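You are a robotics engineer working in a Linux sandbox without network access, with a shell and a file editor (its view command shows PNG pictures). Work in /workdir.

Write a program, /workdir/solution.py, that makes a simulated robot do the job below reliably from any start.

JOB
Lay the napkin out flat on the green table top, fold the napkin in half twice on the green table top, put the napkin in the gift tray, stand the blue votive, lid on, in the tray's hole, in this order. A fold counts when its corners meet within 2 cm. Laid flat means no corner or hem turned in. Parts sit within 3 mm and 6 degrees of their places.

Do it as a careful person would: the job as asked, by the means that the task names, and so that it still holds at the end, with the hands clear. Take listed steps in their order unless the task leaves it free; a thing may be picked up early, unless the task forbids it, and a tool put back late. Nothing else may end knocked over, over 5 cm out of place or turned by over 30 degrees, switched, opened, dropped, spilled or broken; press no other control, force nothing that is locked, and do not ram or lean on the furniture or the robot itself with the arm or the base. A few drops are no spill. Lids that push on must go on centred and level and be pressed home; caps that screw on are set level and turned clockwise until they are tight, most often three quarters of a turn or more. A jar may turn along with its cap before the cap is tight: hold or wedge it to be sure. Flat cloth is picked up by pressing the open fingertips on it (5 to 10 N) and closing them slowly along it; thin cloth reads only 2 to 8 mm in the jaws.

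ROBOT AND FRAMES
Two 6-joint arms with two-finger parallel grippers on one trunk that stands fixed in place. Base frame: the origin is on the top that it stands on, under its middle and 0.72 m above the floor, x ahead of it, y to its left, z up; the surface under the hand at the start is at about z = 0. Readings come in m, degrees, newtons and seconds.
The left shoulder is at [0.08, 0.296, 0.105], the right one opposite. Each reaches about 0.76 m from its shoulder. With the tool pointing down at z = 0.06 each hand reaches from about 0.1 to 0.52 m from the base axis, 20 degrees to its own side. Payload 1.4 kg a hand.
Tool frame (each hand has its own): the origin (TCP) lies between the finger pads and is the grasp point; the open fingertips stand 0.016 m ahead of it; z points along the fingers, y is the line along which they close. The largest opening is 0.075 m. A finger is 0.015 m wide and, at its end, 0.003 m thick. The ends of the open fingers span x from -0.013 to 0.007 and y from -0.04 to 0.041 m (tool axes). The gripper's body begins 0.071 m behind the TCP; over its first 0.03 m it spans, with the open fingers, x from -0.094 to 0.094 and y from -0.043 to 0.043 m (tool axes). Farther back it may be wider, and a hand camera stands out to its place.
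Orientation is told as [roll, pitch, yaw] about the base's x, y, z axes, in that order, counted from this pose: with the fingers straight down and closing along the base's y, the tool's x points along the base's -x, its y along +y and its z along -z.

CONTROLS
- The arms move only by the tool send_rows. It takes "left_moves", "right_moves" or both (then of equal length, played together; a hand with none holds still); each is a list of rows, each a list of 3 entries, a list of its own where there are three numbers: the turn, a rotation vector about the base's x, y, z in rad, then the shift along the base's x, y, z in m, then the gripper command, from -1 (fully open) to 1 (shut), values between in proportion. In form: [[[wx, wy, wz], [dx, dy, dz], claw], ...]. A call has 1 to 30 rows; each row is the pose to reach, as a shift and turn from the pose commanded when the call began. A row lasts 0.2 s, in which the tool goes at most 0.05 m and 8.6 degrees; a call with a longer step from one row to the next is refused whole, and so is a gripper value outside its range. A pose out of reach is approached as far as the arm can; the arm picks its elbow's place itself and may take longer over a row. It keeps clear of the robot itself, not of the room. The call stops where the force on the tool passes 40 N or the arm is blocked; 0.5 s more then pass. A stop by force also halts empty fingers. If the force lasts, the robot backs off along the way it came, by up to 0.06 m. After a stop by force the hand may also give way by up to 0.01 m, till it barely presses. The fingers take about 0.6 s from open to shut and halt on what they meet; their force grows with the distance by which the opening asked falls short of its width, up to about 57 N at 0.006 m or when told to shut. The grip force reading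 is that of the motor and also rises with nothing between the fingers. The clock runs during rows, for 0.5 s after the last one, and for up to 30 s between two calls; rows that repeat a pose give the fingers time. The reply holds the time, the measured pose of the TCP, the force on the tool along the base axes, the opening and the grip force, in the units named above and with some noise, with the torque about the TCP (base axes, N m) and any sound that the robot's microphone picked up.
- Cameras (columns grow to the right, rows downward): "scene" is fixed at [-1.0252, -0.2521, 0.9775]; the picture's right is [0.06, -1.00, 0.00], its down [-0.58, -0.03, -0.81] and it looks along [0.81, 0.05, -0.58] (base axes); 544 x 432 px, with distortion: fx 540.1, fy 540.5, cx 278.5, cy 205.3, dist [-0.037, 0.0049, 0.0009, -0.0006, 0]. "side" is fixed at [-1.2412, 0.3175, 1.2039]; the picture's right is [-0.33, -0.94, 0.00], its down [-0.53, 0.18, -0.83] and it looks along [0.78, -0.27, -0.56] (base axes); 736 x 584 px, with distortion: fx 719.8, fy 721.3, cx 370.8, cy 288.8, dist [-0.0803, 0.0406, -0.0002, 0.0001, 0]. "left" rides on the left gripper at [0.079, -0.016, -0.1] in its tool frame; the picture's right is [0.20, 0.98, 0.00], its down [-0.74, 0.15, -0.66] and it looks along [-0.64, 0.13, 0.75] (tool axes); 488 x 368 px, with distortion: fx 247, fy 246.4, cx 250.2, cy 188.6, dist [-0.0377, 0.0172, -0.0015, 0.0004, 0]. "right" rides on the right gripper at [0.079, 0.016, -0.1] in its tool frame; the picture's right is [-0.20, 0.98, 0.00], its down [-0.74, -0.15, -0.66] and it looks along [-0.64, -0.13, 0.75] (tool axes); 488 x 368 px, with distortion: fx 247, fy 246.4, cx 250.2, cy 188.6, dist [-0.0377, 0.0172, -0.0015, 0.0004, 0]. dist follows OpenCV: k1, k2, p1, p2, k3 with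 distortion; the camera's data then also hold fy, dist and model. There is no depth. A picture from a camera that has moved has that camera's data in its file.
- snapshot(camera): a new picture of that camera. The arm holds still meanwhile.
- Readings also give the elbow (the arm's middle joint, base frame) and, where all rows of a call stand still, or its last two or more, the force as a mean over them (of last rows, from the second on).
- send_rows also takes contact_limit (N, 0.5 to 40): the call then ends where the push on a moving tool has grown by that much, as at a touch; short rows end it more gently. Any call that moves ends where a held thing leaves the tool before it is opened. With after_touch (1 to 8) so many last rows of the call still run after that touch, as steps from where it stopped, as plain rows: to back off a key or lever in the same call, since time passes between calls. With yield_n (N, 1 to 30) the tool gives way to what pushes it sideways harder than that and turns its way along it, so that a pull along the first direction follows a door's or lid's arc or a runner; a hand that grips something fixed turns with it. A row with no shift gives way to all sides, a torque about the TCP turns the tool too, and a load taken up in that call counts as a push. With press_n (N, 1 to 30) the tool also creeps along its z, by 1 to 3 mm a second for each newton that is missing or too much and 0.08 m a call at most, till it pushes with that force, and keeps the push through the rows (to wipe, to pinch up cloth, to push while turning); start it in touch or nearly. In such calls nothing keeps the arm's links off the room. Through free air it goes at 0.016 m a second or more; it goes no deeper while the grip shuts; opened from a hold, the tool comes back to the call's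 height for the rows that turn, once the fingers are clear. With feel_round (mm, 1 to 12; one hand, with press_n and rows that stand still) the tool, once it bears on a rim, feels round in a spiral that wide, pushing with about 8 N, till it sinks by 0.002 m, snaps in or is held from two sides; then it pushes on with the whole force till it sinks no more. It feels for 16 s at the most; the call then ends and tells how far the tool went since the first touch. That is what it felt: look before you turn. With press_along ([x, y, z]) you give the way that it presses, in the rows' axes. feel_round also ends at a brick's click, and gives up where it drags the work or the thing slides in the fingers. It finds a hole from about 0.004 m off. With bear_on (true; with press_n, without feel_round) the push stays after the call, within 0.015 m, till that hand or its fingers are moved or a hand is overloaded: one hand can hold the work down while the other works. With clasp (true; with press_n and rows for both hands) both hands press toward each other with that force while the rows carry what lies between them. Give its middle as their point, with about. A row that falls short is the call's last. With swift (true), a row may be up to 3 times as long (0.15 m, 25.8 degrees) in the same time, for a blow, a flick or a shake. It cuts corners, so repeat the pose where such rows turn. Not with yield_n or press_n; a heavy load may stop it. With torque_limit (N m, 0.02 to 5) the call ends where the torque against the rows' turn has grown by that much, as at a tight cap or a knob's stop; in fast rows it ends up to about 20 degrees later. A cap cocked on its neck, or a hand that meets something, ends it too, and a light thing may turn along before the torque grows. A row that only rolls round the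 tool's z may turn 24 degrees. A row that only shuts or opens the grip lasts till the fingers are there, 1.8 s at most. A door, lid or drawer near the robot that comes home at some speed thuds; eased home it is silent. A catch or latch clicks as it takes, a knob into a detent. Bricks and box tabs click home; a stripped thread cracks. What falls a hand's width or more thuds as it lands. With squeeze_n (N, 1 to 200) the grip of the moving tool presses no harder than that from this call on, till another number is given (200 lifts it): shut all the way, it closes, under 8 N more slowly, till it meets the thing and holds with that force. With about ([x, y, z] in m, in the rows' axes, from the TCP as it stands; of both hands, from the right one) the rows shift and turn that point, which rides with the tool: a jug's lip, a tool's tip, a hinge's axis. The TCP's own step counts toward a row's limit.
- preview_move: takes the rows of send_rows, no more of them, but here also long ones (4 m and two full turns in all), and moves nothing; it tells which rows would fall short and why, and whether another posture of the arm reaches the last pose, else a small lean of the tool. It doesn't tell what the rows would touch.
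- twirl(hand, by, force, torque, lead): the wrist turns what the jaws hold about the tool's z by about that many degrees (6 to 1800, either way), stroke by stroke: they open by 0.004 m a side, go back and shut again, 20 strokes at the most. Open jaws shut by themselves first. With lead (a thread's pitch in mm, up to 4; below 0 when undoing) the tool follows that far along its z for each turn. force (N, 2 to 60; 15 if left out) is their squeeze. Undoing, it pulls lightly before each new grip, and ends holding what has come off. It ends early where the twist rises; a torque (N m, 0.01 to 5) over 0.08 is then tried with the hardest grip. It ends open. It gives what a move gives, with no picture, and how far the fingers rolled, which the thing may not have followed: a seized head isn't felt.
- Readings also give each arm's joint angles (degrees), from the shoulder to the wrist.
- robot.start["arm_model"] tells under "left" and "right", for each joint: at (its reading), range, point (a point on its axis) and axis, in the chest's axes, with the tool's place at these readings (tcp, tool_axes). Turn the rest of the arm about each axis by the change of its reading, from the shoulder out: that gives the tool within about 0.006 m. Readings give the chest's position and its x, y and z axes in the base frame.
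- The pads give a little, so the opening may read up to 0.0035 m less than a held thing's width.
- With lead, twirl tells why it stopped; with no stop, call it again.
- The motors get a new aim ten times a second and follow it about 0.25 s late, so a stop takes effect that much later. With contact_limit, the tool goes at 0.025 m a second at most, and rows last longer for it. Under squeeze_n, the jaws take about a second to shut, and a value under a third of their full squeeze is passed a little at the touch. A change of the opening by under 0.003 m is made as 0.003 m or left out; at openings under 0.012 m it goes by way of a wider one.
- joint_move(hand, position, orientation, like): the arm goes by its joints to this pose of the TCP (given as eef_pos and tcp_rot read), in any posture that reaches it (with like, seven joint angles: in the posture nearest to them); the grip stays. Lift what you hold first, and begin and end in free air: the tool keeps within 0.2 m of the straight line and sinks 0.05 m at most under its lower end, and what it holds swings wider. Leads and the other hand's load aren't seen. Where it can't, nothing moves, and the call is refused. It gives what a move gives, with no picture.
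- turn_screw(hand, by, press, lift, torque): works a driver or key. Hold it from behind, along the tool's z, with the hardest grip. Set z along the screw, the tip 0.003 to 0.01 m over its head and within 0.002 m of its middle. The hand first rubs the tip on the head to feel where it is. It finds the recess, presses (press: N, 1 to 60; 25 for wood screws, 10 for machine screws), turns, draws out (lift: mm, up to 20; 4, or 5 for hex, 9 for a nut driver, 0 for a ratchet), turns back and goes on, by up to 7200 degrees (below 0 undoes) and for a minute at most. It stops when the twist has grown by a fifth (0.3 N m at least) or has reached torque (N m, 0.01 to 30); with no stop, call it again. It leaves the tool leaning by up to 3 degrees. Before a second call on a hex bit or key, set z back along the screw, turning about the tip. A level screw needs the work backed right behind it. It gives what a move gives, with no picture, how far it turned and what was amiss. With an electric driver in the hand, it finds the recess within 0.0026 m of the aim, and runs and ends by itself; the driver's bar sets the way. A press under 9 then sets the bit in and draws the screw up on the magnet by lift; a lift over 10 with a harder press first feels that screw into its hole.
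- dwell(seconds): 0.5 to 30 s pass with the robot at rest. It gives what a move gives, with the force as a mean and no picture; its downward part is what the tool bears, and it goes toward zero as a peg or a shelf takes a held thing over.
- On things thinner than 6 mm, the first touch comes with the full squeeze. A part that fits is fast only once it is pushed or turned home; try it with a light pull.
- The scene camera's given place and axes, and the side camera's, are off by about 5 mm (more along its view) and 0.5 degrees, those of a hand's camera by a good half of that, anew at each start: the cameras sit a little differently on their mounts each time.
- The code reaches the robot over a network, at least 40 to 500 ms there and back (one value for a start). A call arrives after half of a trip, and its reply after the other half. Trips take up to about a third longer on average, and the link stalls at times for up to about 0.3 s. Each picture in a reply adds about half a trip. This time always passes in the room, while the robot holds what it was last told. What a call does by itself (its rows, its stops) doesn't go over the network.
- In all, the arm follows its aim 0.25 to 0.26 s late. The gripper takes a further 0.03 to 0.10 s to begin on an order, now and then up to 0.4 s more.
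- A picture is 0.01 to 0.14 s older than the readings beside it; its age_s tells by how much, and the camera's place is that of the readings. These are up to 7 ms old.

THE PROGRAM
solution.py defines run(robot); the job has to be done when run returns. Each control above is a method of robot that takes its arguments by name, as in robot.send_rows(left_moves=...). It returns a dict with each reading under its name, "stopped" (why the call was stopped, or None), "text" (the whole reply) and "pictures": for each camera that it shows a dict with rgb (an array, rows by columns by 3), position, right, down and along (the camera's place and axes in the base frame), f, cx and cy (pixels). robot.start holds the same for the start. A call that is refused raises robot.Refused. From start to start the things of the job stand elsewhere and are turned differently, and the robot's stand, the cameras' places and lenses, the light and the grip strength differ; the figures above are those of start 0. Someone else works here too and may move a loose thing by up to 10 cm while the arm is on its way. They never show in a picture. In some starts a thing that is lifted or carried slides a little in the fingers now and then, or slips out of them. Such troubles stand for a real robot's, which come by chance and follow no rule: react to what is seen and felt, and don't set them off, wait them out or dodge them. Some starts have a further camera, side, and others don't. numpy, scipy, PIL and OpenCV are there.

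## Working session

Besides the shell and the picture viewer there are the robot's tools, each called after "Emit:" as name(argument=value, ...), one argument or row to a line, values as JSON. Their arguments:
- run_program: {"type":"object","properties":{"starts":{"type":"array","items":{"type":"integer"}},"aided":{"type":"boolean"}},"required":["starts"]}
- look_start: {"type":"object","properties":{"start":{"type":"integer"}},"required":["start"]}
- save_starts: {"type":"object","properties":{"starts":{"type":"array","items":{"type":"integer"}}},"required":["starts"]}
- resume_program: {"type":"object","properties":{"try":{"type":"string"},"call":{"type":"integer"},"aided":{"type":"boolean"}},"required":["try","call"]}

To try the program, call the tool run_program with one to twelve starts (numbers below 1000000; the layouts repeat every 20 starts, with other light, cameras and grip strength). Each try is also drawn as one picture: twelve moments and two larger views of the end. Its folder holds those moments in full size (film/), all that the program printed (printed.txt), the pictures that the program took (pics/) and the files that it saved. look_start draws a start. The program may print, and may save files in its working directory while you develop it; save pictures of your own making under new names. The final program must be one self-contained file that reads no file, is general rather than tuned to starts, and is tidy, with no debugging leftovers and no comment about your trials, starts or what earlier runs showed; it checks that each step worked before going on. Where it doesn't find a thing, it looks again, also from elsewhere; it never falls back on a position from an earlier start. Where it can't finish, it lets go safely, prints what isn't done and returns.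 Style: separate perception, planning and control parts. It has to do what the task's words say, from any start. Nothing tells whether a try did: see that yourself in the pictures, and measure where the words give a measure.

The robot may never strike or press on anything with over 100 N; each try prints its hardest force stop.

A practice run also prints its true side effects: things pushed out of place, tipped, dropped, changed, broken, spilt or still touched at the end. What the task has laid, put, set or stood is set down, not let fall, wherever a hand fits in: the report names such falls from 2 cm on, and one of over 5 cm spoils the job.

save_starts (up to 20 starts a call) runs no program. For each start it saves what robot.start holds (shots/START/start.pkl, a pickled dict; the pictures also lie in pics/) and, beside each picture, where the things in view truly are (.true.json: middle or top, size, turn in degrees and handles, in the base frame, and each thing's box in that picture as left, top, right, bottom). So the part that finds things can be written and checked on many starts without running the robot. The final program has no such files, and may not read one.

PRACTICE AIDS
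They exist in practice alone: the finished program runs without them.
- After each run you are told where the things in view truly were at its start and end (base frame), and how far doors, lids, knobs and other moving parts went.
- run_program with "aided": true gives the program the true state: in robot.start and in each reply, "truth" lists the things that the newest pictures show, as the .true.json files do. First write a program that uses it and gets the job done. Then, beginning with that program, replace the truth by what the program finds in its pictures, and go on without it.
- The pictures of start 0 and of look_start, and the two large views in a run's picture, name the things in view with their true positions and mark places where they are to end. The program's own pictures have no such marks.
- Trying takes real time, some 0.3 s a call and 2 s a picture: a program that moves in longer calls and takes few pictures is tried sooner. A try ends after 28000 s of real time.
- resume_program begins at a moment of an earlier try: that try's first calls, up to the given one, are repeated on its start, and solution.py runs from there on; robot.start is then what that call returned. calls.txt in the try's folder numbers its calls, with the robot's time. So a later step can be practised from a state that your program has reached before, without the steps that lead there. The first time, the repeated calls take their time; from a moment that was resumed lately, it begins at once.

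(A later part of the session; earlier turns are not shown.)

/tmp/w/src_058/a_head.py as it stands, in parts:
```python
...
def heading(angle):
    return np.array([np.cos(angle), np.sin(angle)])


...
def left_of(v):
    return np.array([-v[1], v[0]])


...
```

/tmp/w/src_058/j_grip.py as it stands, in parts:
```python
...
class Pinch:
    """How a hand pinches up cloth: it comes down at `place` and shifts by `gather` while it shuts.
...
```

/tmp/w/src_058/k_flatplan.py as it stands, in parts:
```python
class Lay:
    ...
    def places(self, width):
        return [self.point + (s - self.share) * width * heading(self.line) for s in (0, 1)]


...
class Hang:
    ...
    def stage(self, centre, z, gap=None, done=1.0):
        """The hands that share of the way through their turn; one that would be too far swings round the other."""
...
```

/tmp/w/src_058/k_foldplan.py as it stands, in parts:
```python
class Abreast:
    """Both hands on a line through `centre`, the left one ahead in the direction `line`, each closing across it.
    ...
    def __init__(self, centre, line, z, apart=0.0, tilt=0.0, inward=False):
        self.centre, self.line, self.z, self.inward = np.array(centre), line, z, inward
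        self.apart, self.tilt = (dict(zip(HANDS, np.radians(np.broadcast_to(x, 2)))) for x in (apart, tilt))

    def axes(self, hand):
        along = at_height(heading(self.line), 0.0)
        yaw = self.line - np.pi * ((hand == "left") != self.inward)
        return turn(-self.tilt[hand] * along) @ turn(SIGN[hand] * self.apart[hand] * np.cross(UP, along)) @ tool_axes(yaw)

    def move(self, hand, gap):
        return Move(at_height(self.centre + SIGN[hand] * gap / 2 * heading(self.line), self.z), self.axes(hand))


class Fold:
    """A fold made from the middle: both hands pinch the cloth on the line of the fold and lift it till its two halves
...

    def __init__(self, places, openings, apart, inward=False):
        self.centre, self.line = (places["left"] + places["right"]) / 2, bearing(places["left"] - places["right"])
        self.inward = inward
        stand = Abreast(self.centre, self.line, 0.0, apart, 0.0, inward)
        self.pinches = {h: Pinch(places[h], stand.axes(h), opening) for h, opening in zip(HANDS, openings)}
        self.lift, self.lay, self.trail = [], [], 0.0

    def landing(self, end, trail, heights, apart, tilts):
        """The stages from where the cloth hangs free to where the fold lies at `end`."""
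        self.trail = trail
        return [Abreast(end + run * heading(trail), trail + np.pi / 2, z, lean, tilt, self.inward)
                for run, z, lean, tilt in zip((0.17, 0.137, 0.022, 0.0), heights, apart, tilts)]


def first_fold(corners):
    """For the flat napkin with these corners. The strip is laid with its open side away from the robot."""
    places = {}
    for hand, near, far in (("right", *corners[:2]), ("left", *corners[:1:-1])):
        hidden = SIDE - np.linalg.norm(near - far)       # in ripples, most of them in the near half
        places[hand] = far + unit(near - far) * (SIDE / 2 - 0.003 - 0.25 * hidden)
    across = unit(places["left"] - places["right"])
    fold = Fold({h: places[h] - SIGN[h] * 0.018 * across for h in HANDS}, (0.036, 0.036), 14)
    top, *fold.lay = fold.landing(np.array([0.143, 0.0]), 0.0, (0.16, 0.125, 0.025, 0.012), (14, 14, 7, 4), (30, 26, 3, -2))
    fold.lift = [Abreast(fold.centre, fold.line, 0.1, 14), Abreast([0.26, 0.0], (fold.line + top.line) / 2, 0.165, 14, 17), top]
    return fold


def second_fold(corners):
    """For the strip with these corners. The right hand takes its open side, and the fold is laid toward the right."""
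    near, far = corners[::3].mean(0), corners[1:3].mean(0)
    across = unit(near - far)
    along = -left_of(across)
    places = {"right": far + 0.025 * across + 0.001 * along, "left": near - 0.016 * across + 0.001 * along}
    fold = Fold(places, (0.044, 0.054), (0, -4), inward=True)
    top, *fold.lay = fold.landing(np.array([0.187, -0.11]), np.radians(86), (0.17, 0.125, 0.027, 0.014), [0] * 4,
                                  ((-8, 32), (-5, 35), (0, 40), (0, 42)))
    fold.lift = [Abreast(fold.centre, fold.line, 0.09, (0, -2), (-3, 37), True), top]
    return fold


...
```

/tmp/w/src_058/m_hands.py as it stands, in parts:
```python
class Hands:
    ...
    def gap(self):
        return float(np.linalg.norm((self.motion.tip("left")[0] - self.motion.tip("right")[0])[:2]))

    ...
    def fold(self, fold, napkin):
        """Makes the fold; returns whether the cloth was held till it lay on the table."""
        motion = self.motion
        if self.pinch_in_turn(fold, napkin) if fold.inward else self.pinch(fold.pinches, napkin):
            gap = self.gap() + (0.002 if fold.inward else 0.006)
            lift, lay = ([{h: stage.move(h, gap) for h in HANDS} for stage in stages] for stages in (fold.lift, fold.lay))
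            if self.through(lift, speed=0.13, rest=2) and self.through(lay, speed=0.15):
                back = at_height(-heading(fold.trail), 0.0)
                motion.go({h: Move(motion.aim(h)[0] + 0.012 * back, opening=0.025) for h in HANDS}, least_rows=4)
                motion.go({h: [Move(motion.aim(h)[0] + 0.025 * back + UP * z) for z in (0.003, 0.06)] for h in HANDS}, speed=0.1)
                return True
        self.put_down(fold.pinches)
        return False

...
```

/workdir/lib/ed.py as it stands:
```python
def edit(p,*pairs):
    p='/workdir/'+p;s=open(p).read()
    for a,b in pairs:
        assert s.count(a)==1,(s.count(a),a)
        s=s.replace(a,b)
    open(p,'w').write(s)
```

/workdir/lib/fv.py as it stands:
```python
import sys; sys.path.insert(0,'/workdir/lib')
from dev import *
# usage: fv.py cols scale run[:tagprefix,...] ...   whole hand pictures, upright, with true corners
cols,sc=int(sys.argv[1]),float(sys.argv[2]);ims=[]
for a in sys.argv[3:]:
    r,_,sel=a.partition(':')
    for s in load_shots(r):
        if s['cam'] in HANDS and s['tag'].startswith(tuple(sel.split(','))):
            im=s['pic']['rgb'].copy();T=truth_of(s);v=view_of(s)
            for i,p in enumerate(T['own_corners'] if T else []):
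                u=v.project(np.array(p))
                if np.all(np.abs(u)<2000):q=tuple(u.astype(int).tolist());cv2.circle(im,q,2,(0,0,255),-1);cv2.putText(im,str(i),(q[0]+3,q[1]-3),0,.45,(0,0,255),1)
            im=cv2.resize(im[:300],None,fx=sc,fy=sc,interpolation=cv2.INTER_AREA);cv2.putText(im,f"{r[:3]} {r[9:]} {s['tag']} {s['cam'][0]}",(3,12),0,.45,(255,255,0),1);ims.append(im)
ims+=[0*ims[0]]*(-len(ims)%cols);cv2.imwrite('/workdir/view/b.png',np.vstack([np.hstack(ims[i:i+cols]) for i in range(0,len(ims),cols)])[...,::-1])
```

Emit:
resume_program(
  try="064_start114",
  call=79,
  aided=true,
)

```text
start 114: the program ran to its end; ended at 215 s after 17 calls; force stops 0; side effects: none; picture: runs/065_start114/film.png
truly, at the start (base frame, m): napkin middle [0.154, -0.04, 0.018], its own corners [[0.105, 0.036, 0.001], [0.201, 0.016, 0.006], [0.183, -0.106, 0.037], [0.167, 0.019, 0.046]], 22% lying open; green table top top [0.198, -0.32, 0.0], turned 90.0 degrees; gift tray top [0.21, -0.707, 0.005], turned 90.0 degrees; votive candle middle [0.025, -0.567, 0.027], turned -104.0 degrees; votive lid middle [0.026, -0.754, 0.015], turned -2.0 degrees; gift tray middle [0.21, -0.67, 0.014], turned -90.0 degrees; door lever middle [0.472, 0.561, 0.301], turned to -0.0 degrees (shut 0.0, open 40.0)
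truly, at the end (base frame, m): napkin middle [0.192, -0.05, 0.005], its own corners [[0.267, 0.021, 0.024], [0.256, 0.035, 0.004], [0.264, 0.021, 0.001], [0.254, -0.023, 0.001]], 26% lying open; green table top top [0.198, -0.32, 0.0], turned 90.0 degrees; gift tray top [0.21, -0.707, 0.005], turned 90.0 degrees; votive candle middle [0.025, -0.567, 0.027], turned -104.0 degrees; votive lid middle [0.026, -0.754, 0.015], turned -2.0 degrees
truly, parts that move: door lever turns from 0 (shut) to 40 (open) degrees: -0 at the start, -0 to -0 on the way, -0 at the end
```

Emit:
resume_program(
  try="064_start114",
  call=79,
  aided=true,
)

```text
start 114: the program ran to its end; ended at 197 s after 16 calls; force stops 0; side effects: none; picture: runs/066_start114/film.png
truly, at the start (base frame, m): napkin middle [0.154, -0.04, 0.018], its own corners [[0.105, 0.036, 0.001], [0.201, 0.016, 0.006], [0.183, -0.106, 0.037], [0.167, 0.019, 0.046]], 22% lying open; green table top top [0.198, -0.32, 0.0], turned 90.0 degrees; gift tray top [0.21, -0.707, 0.005], turned 90.0 degrees; votive candle middle [0.025, -0.567, 0.027], turned -104.0 degrees; votive lid middle [0.026, -0.754, 0.015], turned -2.0 degrees; gift tray middle [0.21, -0.67, 0.014], turned -90.0 degrees; door lever middle [0.472, 0.561, 0.301], turned to -0.0 degrees (shut 0.0, open 40.0)
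truly, at the end (base frame, m): napkin middle [0.199, -0.055, 0.005], its own corners [[0.272, 0.022, 0.016], [0.268, 0.024, 0.004], [0.274, 0.017, 0.001], [0.251, -0.041, 0.001]], 26% lying open; green table top top [0.198, -0.32, 0.0], turned 90.0 degrees; gift tray top [0.21, -0.707, 0.005], turned 90.0 degrees; votive candle middle [0.025, -0.567, 0.027], turned -104.0 degrees; votive lid middle [0.026, -0.754, 0.015], turned -2.0 degrees
truly, parts that move: door lever turns from 0 (shut) to 40 (open) degrees: -0 at the start, -0 to -0 on the way, -0 at the end
```

Emit:
resume_program(
  try="064_start114",
  call=79,
  aided=true,
)

```text
start 114: the program ran to its end; ended at 203 s after 16 calls; force stops 0; side effects: none; picture: runs/067_start114/film.png
truly, at the start (base frame, m): napkin middle [0.154, -0.04, 0.018], its own corners [[0.105, 0.036, 0.001], [0.201, 0.016, 0.006], [0.183, -0.106, 0.037], [0.167, 0.019, 0.046]], 22% lying open; green table top top [0.198, -0.32, 0.0], turned 90.0 degrees; gift tray top [0.21, -0.707, 0.005], turned 90.0 degrees; votive candle middle [0.025, -0.567, 0.027], turned -104.0 degrees; votive lid middle [0.026, -0.754, 0.015], turned -2.0 degrees; gift tray middle [0.21, -0.67, 0.014], turned -90.0 degrees; door lever middle [0.472, 0.561, 0.301], turned to -0.0 degrees (shut 0.0, open 40.0)
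truly, at the end (base frame, m): napkin middle [0.191, -0.076, 0.005], its own corners [[0.253, 0.009, 0.011], [0.246, 0.008, 0.001], [0.262, -0.001, 0.001], [0.253, -0.045, 0.001]], 25% lying open; green table top top [0.198, -0.32, 0.0], turned 90.0 degrees; gift tray top [0.21, -0.707, 0.005], turned 90.0 degrees; votive candle middle [0.025, -0.567, 0.027], turned -104.0 degrees; votive lid middle [0.026, -0.754, 0.015], turned -2.0 degrees
truly, parts that move: door lever turns from 0 (shut) to 40 (open) degrees: -0 at the start, -0 to -0 on the way, -0 at the end
```

```bash
cd /workdir; cat runs/06[567]_start114/log.txt | cut -c1-175; python lib/fv.py 6 .8 065_start114:f2 066_start114:f2 067_start114:f2
```

```text
VARIANT 0
F2 0.044 0.054 0.001 0.025 8 0.002 [264, 2] [151, 2]
   layers t181 #4 [264, 2] tip [266, 2, 10] 0.002 59.3 True
  TRUTH f2a t181 #5 0.45 [[303, 132, 16], [299, 134, 2], [302, -132, 7], [302, -125, 16]] [15, 266, 11, 257] tips [237, 266, 153] [266, 2, 10]
      aim [237, 266, 153] [268, 2, 14] 0.075 0.002 0.1 59.3
  TRUTH f2b t204 #9 0.43 [[288, 136, 17], [283, 140, 2], [287, -135, 6], [286, -128, 15]] [16, 275, 11, 264] tips [157, 1, 5] [267, 2, 10]
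      aim [151, 1, 5] [268, 2, 13] 0.0025 0.002 59.0 58.8
  TRUTH f2hang t207 #12 0.08 [[262, 86, 27], [256, 70, 14], [265, 42, 20], [263, 29, 30]] [21, 30, 17, 57] tips [141, 66, 165] [255, 54, 165]
      aim [141, 65, 170] [257, 54, 170] 0.0025 0.002 58.8 58.8
  TRUTH f2up t214 #17 0.26 [[267, 21, 24], [256, 35, 4], [264, 21, 1], [254, -23, 1]] [27, 16, 45, 51] tips [126, -141, 67] [241, -152, 69]
      aim [127, -143, 74] [242, -151, 74] 0.0255 0.0245 0.0 0.1
SPREAD 58 [[7, 7, 16], [-4, 22, -4], [4, 7, -7], [-6, -37, -7]]
VARIANT 1
F2 0.052 0.031 0.0 0.025 8 0.002 [264, 1] [151, 1]
  TRUTH f2a t176 #3 0.45 [[302, 130, 18], [300, 131, 3], [299, -135, 6], [299, -128, 17]] [15, 266, 13, 258] tips [237, 266, 153] [265, 0, 3]
      aim [237, 266, 153] [268, 1, 3] 0.075 0.0025 0.0 32.7
  TRUTH f2b t186 #8 0.45 [[296, 136, 15], [293, 136, 1], [295, -136, 6], [296, -128, 15]] [14, 272, 12, 264] tips [156, 0, 5] [268, 1, 10]
      aim [151, 0, 5] [268, 1, 14] 0.002 0.0022 59.0 58.7
  TRUTH f2hang t190 #11 0.08 [[280, 94, 31], [276, 74, 23], [279, 43, 28], [272, 36, 37]] [22, 32, 13, 59] tips [142, 65, 165] [255, 54, 166]
      aim [141, 65, 170] [256, 54, 170] 0.002 0.0022 59.3 59.4
  TRUTH f2up t196 #16 0.26 [[272, 22, 16], [268, 24, 4], [274, 17, 1], [251, -41, 1]] [13, 10, 62, 68] tips [127, -143, 68] [242, -151, 70]
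      aim [126, -142, 74] [242, -151, 74] 0.025 0.0255 0.0 0.1
SPREAD 67 [[6, 16, 10], [2, 19, -2], [8, 12, -5], [-15, -46, -5]]
VARIANT 2
F2 0.06 0.052 0.0 0.025 8 0.002 [264, 1] [151, 1]
  TRUTH f2a t176 #3 0.43 [[308, 116, 20], [306, 116, 3], [307, -123, 7], [305, -117, 17]] [17, 239, 12, 233] tips [237, 266, 153] [265, -1, 3]
      aim [237, 266, 153] [268, 1, 3] 0.075 0.0025 0.0 59.0
  TRUTH f2b t192 #8 0.4 [[293, 125, 16], [290, 125, 1], [298, -123, 6], [296, -117, 16]] [15, 248, 12, 242] tips [156, 2, 5] [267, 1, 10]
      aim [151, 0, 5] [268, 1, 14] 0.0025 0.0025 58.8 58.9
  TRUTH f2hang t196 #11 0.08 [[271, 92, 41], [262, 78, 32], [281, 59, 38], [279, 49, 43]] [19, 28, 11, 44] tips [142, 66, 166] [256, 53, 165]
      aim [141, 65, 170] [256, 54, 170] 0.0025 0.0025 59.5 59.1
  TRUTH f2up t202 #16 0.25 [[253, 9, 11], [246, 8, 1], [262, -1, 1], [253, -45, 1]] [12, 18, 45, 55] tips [126, -142, 69] [242, -151, 70]
      aim [126, -142, 74] [242, -151, 74] 0.0245 0.0248 0.0 0.2
SPREAD 54 [[-1, 16, 7], [-8, 15, -3], [9, 6, -3], [-1, -38, -3]]
```

View /workdir/view/b.png

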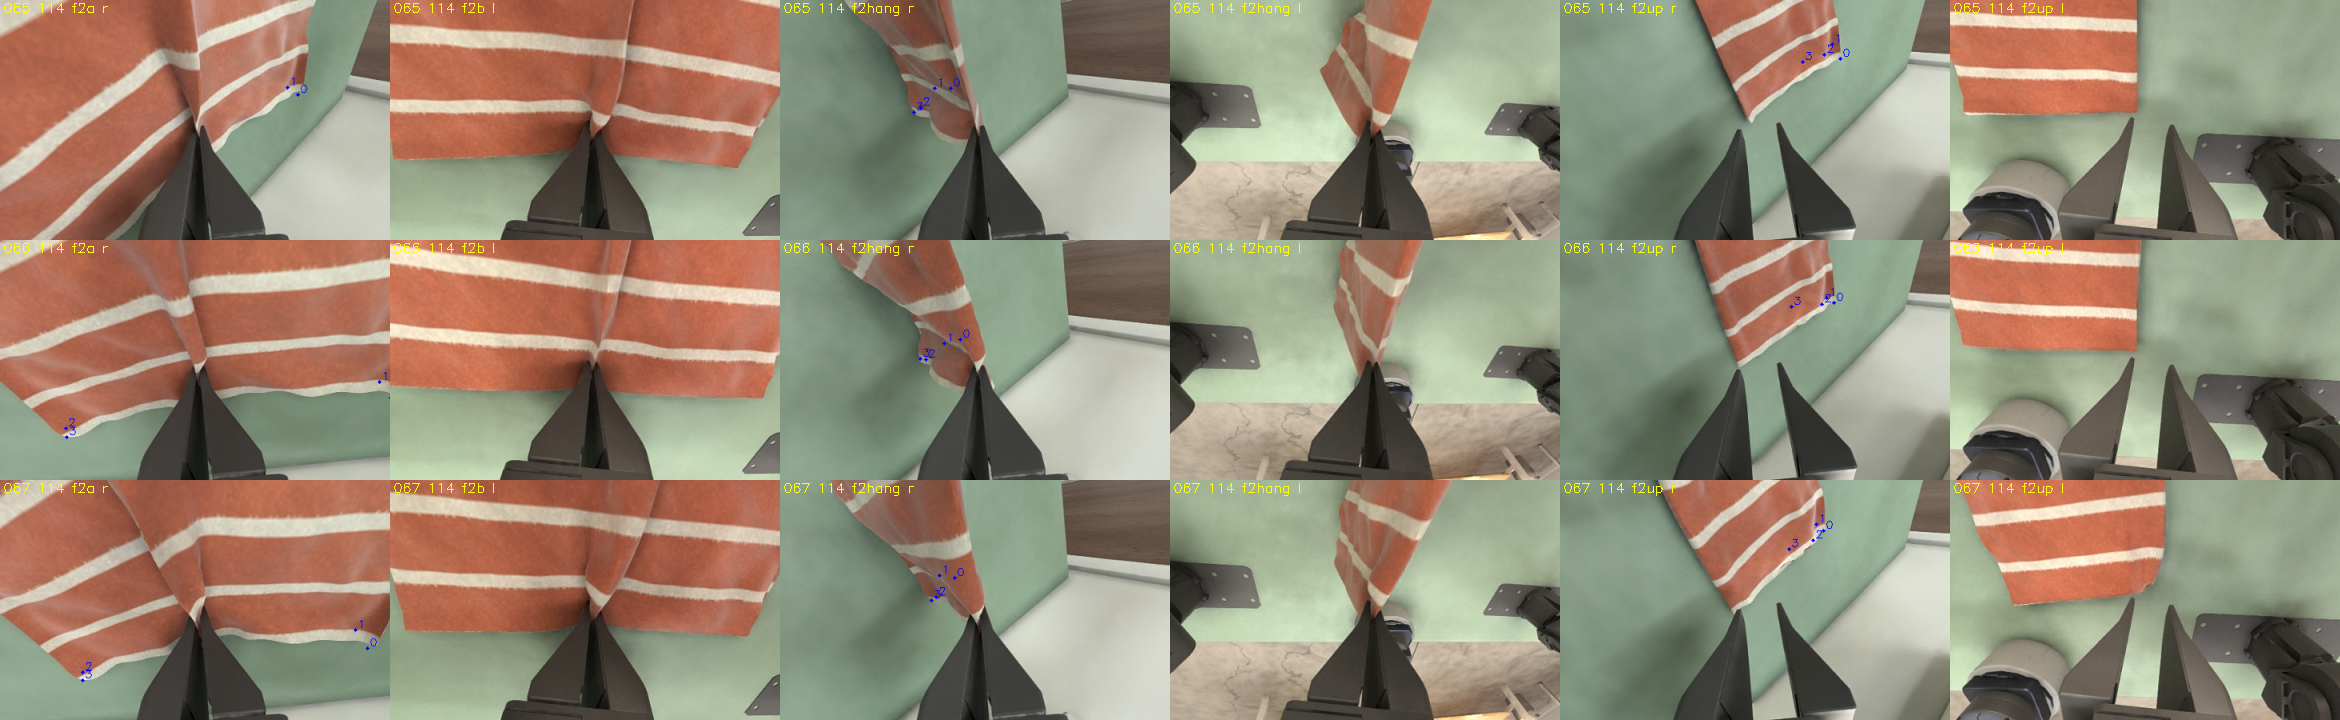

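```bash
cd /workdir
python - <<'E'
import sys;sys.path.insert(0,'lib')
from ed import edit
edit('src/k_foldplan.py',
('''    def __init__(self, places, openings, apart, inward=False):''','''    def __init__(self, places, openings, apart, stretch, inward=False):'''),
('''        self.inward = inward
        stand = Abreast(self.centre, self.line, 0.0, apart, 0.0, inward)
        self.pinches = {h: Pinch(places[h], stand.axes(h), opening) for h, opening in zip(HANDS, openings)}
''','''        self.gap, self.inward = np.linalg.norm(places["left"] - places["right"]) + stretch + 0.001, inward
        stand = Abreast(self.centre, self.line, 0.0, apart, 0.0, inward)
        self.pinches = {h: Pinch(places[h], stand.axes(h), opening, SIGN[h] * stretch * heading(self.line))
                        for h, opening in zip(HANDS, openings)}
'''),
('''(0.036, 0.036), 14)
    top, *fold.lay = fold.landing(np.array([0.143, 0.0]), 0.0, (0.16, 0.125, 0.025, 0.012), (14, 14, 7, 4), (30, 26, 3, -2))
    fold.lift = [Abreast(fold.centre, fold.line, 0.1, 14), Abreast([0.26, 0.0], (fold.line + top.line) / 2, 0.165, 14, 17), top]
''','''(0.032, 0.032), 7, 0.007)
    top, *fold.lay = fold.landing(np.array([0.143, 0.0]), 0.0, (0.172, 0.125, 0.025, 0.012), (14, 14, 7, 4), (32, 26, 3, -2))
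    fold.lift = [Abreast(fold.centre, fold.line, z, apart, tilt) for z, apart, tilt in ((0.1, 10, 0), (0.172, 14, 12))] + [top]
'''),
('''    places = {"right": far + 0.025 * across + 0.001 * along, "left": near - 0.016 * across + 0.001 * along}
    fold = Fold(places, (0.044, 0.054), (0, -4), inward=True)''','''    fold = Fold({"right": far + 0.025 * across, "left": near - 0.016 * across}, (0.032, 0.052), (0, -4), 0.0, inward=True)'''),
('''    along = -left_of(across)
    fold''','''    fold'''),
('''[Abreast(fold.centre, fold.line, 0.09, (0, -2), (-3, 37), True), top]''','''[Abreast(fold.centre, fold.line, z, (0, -2), tilts, True) for z, tilts in ((0.09, (-3, 37)), (0.17, (-8, 32)))] + [top]'''))
edit('src/m_hands.py',
('''            gap = self.gap() + (0.002 if fold.inward else 0.006)
            lift, lay = ([{h: stage.move(h, gap) for h in HANDS}''','''            lift, lay = ([{h: stage.move(h, fold.gap) for h in HANDS}'''))
E
sed -n '/def second_fold/,/return fold/p' src/k_foldplan.py; cat /tmp/w/plan2.py; python /tmp/w/plan2.py 2>&1 | tail -30
```

```text
def second_fold(corners):
    """For the strip with these corners. The right hand takes its open side, and the fold is laid toward the right."""
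    near, far = corners[::3].mean(0), corners[1:3].mean(0)
    across = unit(near - far)
    fold = Fold({"right": far + 0.025 * across, "left": near - 0.016 * across}, (0.032, 0.052), (0, -4), 0.0, inward=True)
    top, *fold.lay = fold.landing(np.array([0.187, -0.11]), np.radians(86), (0.17, 0.125, 0.027, 0.014), [0] * 4,
                                  ((-8, 32), (-5, 35), (0, 40), (0, 42)))
    fold.lift = [Abreast(fold.centre, fold.line, z, (0, -2), tilts, True) for z, tilts in ((0.09, (-3, 37)), (0.17, (-8, 32)))] + [top]
    return fold
import sys;sys.path.insert(0,'/tmp/w')
from plan import *
open('log.txt','w')
J=fresh();m,H=J.motion,J.hands
def rect(c,a,l,w):return np.array([np.array(c)+sx*w/2*heading(a)+sy*l/2*heading(a+np.pi/2) for sx,sy in((-1,-1),(1,-1),(1,1),(-1,1))])
def room():return m.arms[L].room_beside(m.aimed_joints(L),m.balls(Rr))
def th(r,st,**k):
    log('   at',*[f"{h[0]} {mm(m.aim(h)[0])} dev {np.degrees(np.linalg.norm(turn_vector(st[-1][h].axes@m.aim(h)[1].T))):.0f}" for h in HANDS],'room %.3f'%room())
wrapm(H,'through',th)
wrapm(H,'pinch',lambda r,ps,*a:log('   dev',[np.degrees(turn_vector(p.axes.T@m.aim(h)[1])).round(1) for h,p in ps.items()],'room %.3f'%room()))
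for da,dx in ((0,0),(.06,.008),(-.06,-.008)):
    H.fold(first_fold(rect([.22,0],da,.32,.315)),True)
    J.eyes.look({h:disc_points([.22,SIGN[h]*.08],.1) for h in HANDS})
    H.fold(second_fold(rect([.206+dx,0],R(-3)+da/2,.322,.16)),True)
    J.eyes.look({h:disc_points([.22,SIGN[h]*.08],.1) for h in HANDS})
print(open('log.txt').read())
 fold done True t53 #23
FOLD t55 #26
   pinch l t64 #29 [215, 142] lean -7 yaw -87 tip [215, 144, 7] 0.0015 OK
   pinch r t64 #29 [232, -142] lean -7 yaw 93 tip [232, -144, 7] 0.0015 OK
   dev [array([ 0.,  0., -0.]), array([-0.,  0.,  0.])] room 0.075
   at l [313, 146, 172] dev 0 r [313, -146, 172] dev 0 room 0.141
   at l [143, 146, 12] dev 0 r [143, -146, 12] dev 0 room 0.036
 fold done True t74 #33
FOLD t78 #36
   layers t92 #42 [269, -1] tip [272, -1, 14] 0.0015 0.1 True
   pinch l t100 #45 [150, 1] lean 0 yaw 179 tip [150, 1, 6] 0.0015 OK
   dev [array([-0.3,  0.9,  0.6])] room 0.012
   at l [139, 64, 170] dev 0 r [259, 55, 170] dev 0 room 0.018
   at l [127, -106, 14] dev 0 r [247, -114, 14] dev 0 room 0.019
 fold done True t109 #49
FOLD t112 #52
   pinch l t121 #55 [232, 142] lean -7 yaw -93 tip [232, 144, 7] 0.0015 OK
   pinch r t121 #55 [215, -142] lean -7 yaw 87 tip [215, -144, 7] 0.0015 OK
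   dev [array([ 0.,  0., -0.]), array([-0.,  0.,  0.])] room 0.075
   at l [313, 146, 172] dev 0 r [313, -146, 172] dev 0 room 0.141
   at l [143, 146, 12] dev 0 r [143, -146, 12] dev 0 room 0.036
 fold done True t130 #59
FOLD t134 #62
   layers t148 #68 [253, -5] tip [255, -5, 14] 0.0015 0.1 True
   pinch l t156 #71 [134, 5] lean 0 yaw 175 tip [134, 5, 6] 0.0015 OK
   dev [array([ 0., -0., -0.])] room 0.014
   at l [139, 64, 170] dev 0 r [259, 55, 170] dev 0 room 0.018
   at l [127, -106, 14] dev 0 r [247, -114, 14] dev 0 room 0.019
 fold done True t165 #75
```

```bash
cd /workdir; ls; wc -l src/*.py lib/*.py
```

```text
data
lib
pics
runs
shots
solution.py
src
start0
view
    98 src/a_head.py
   248 src/b_kin.py
   203 src/c_motion.py
    82 src/d_camera.py
    46 src/e_viewplan.py
   106 src/f_colour.py
   123 src/g_calib.py
    58 src/h_eyes.py
   228 src/i_cloth.py
   171 src/i_things.py
   104 src/j_grip.py
   180 src/k_flatplan.py
   104 src/k_foldplan.py
    40 src/k_partplan.py
   202 src/m_hands.py
   144 src/n_parts.py
   139 src/p_job.py
    11 lib/brief.py
    28 lib/cam.py
    22 lib/cview.py
    38 lib/dev.py
    22 lib/draw.py
     6 lib/ed.py
    91 lib/exp.py
    32 lib/f2.py
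    27 lib/f2b.py
    40 lib/fake.py
    14 lib/fv.py
     7 lib/hs.py
    15 lib/hv.py
     9 lib/last.py
    51 lib/posefit.py
    17 lib/pv.py
    78 lib/rob.py
    14 lib/scn.py
    17 lib/show.py
    44 lib/sv.py
    11 lib/tv.py
   125 lib/x.py
  2995 total
```

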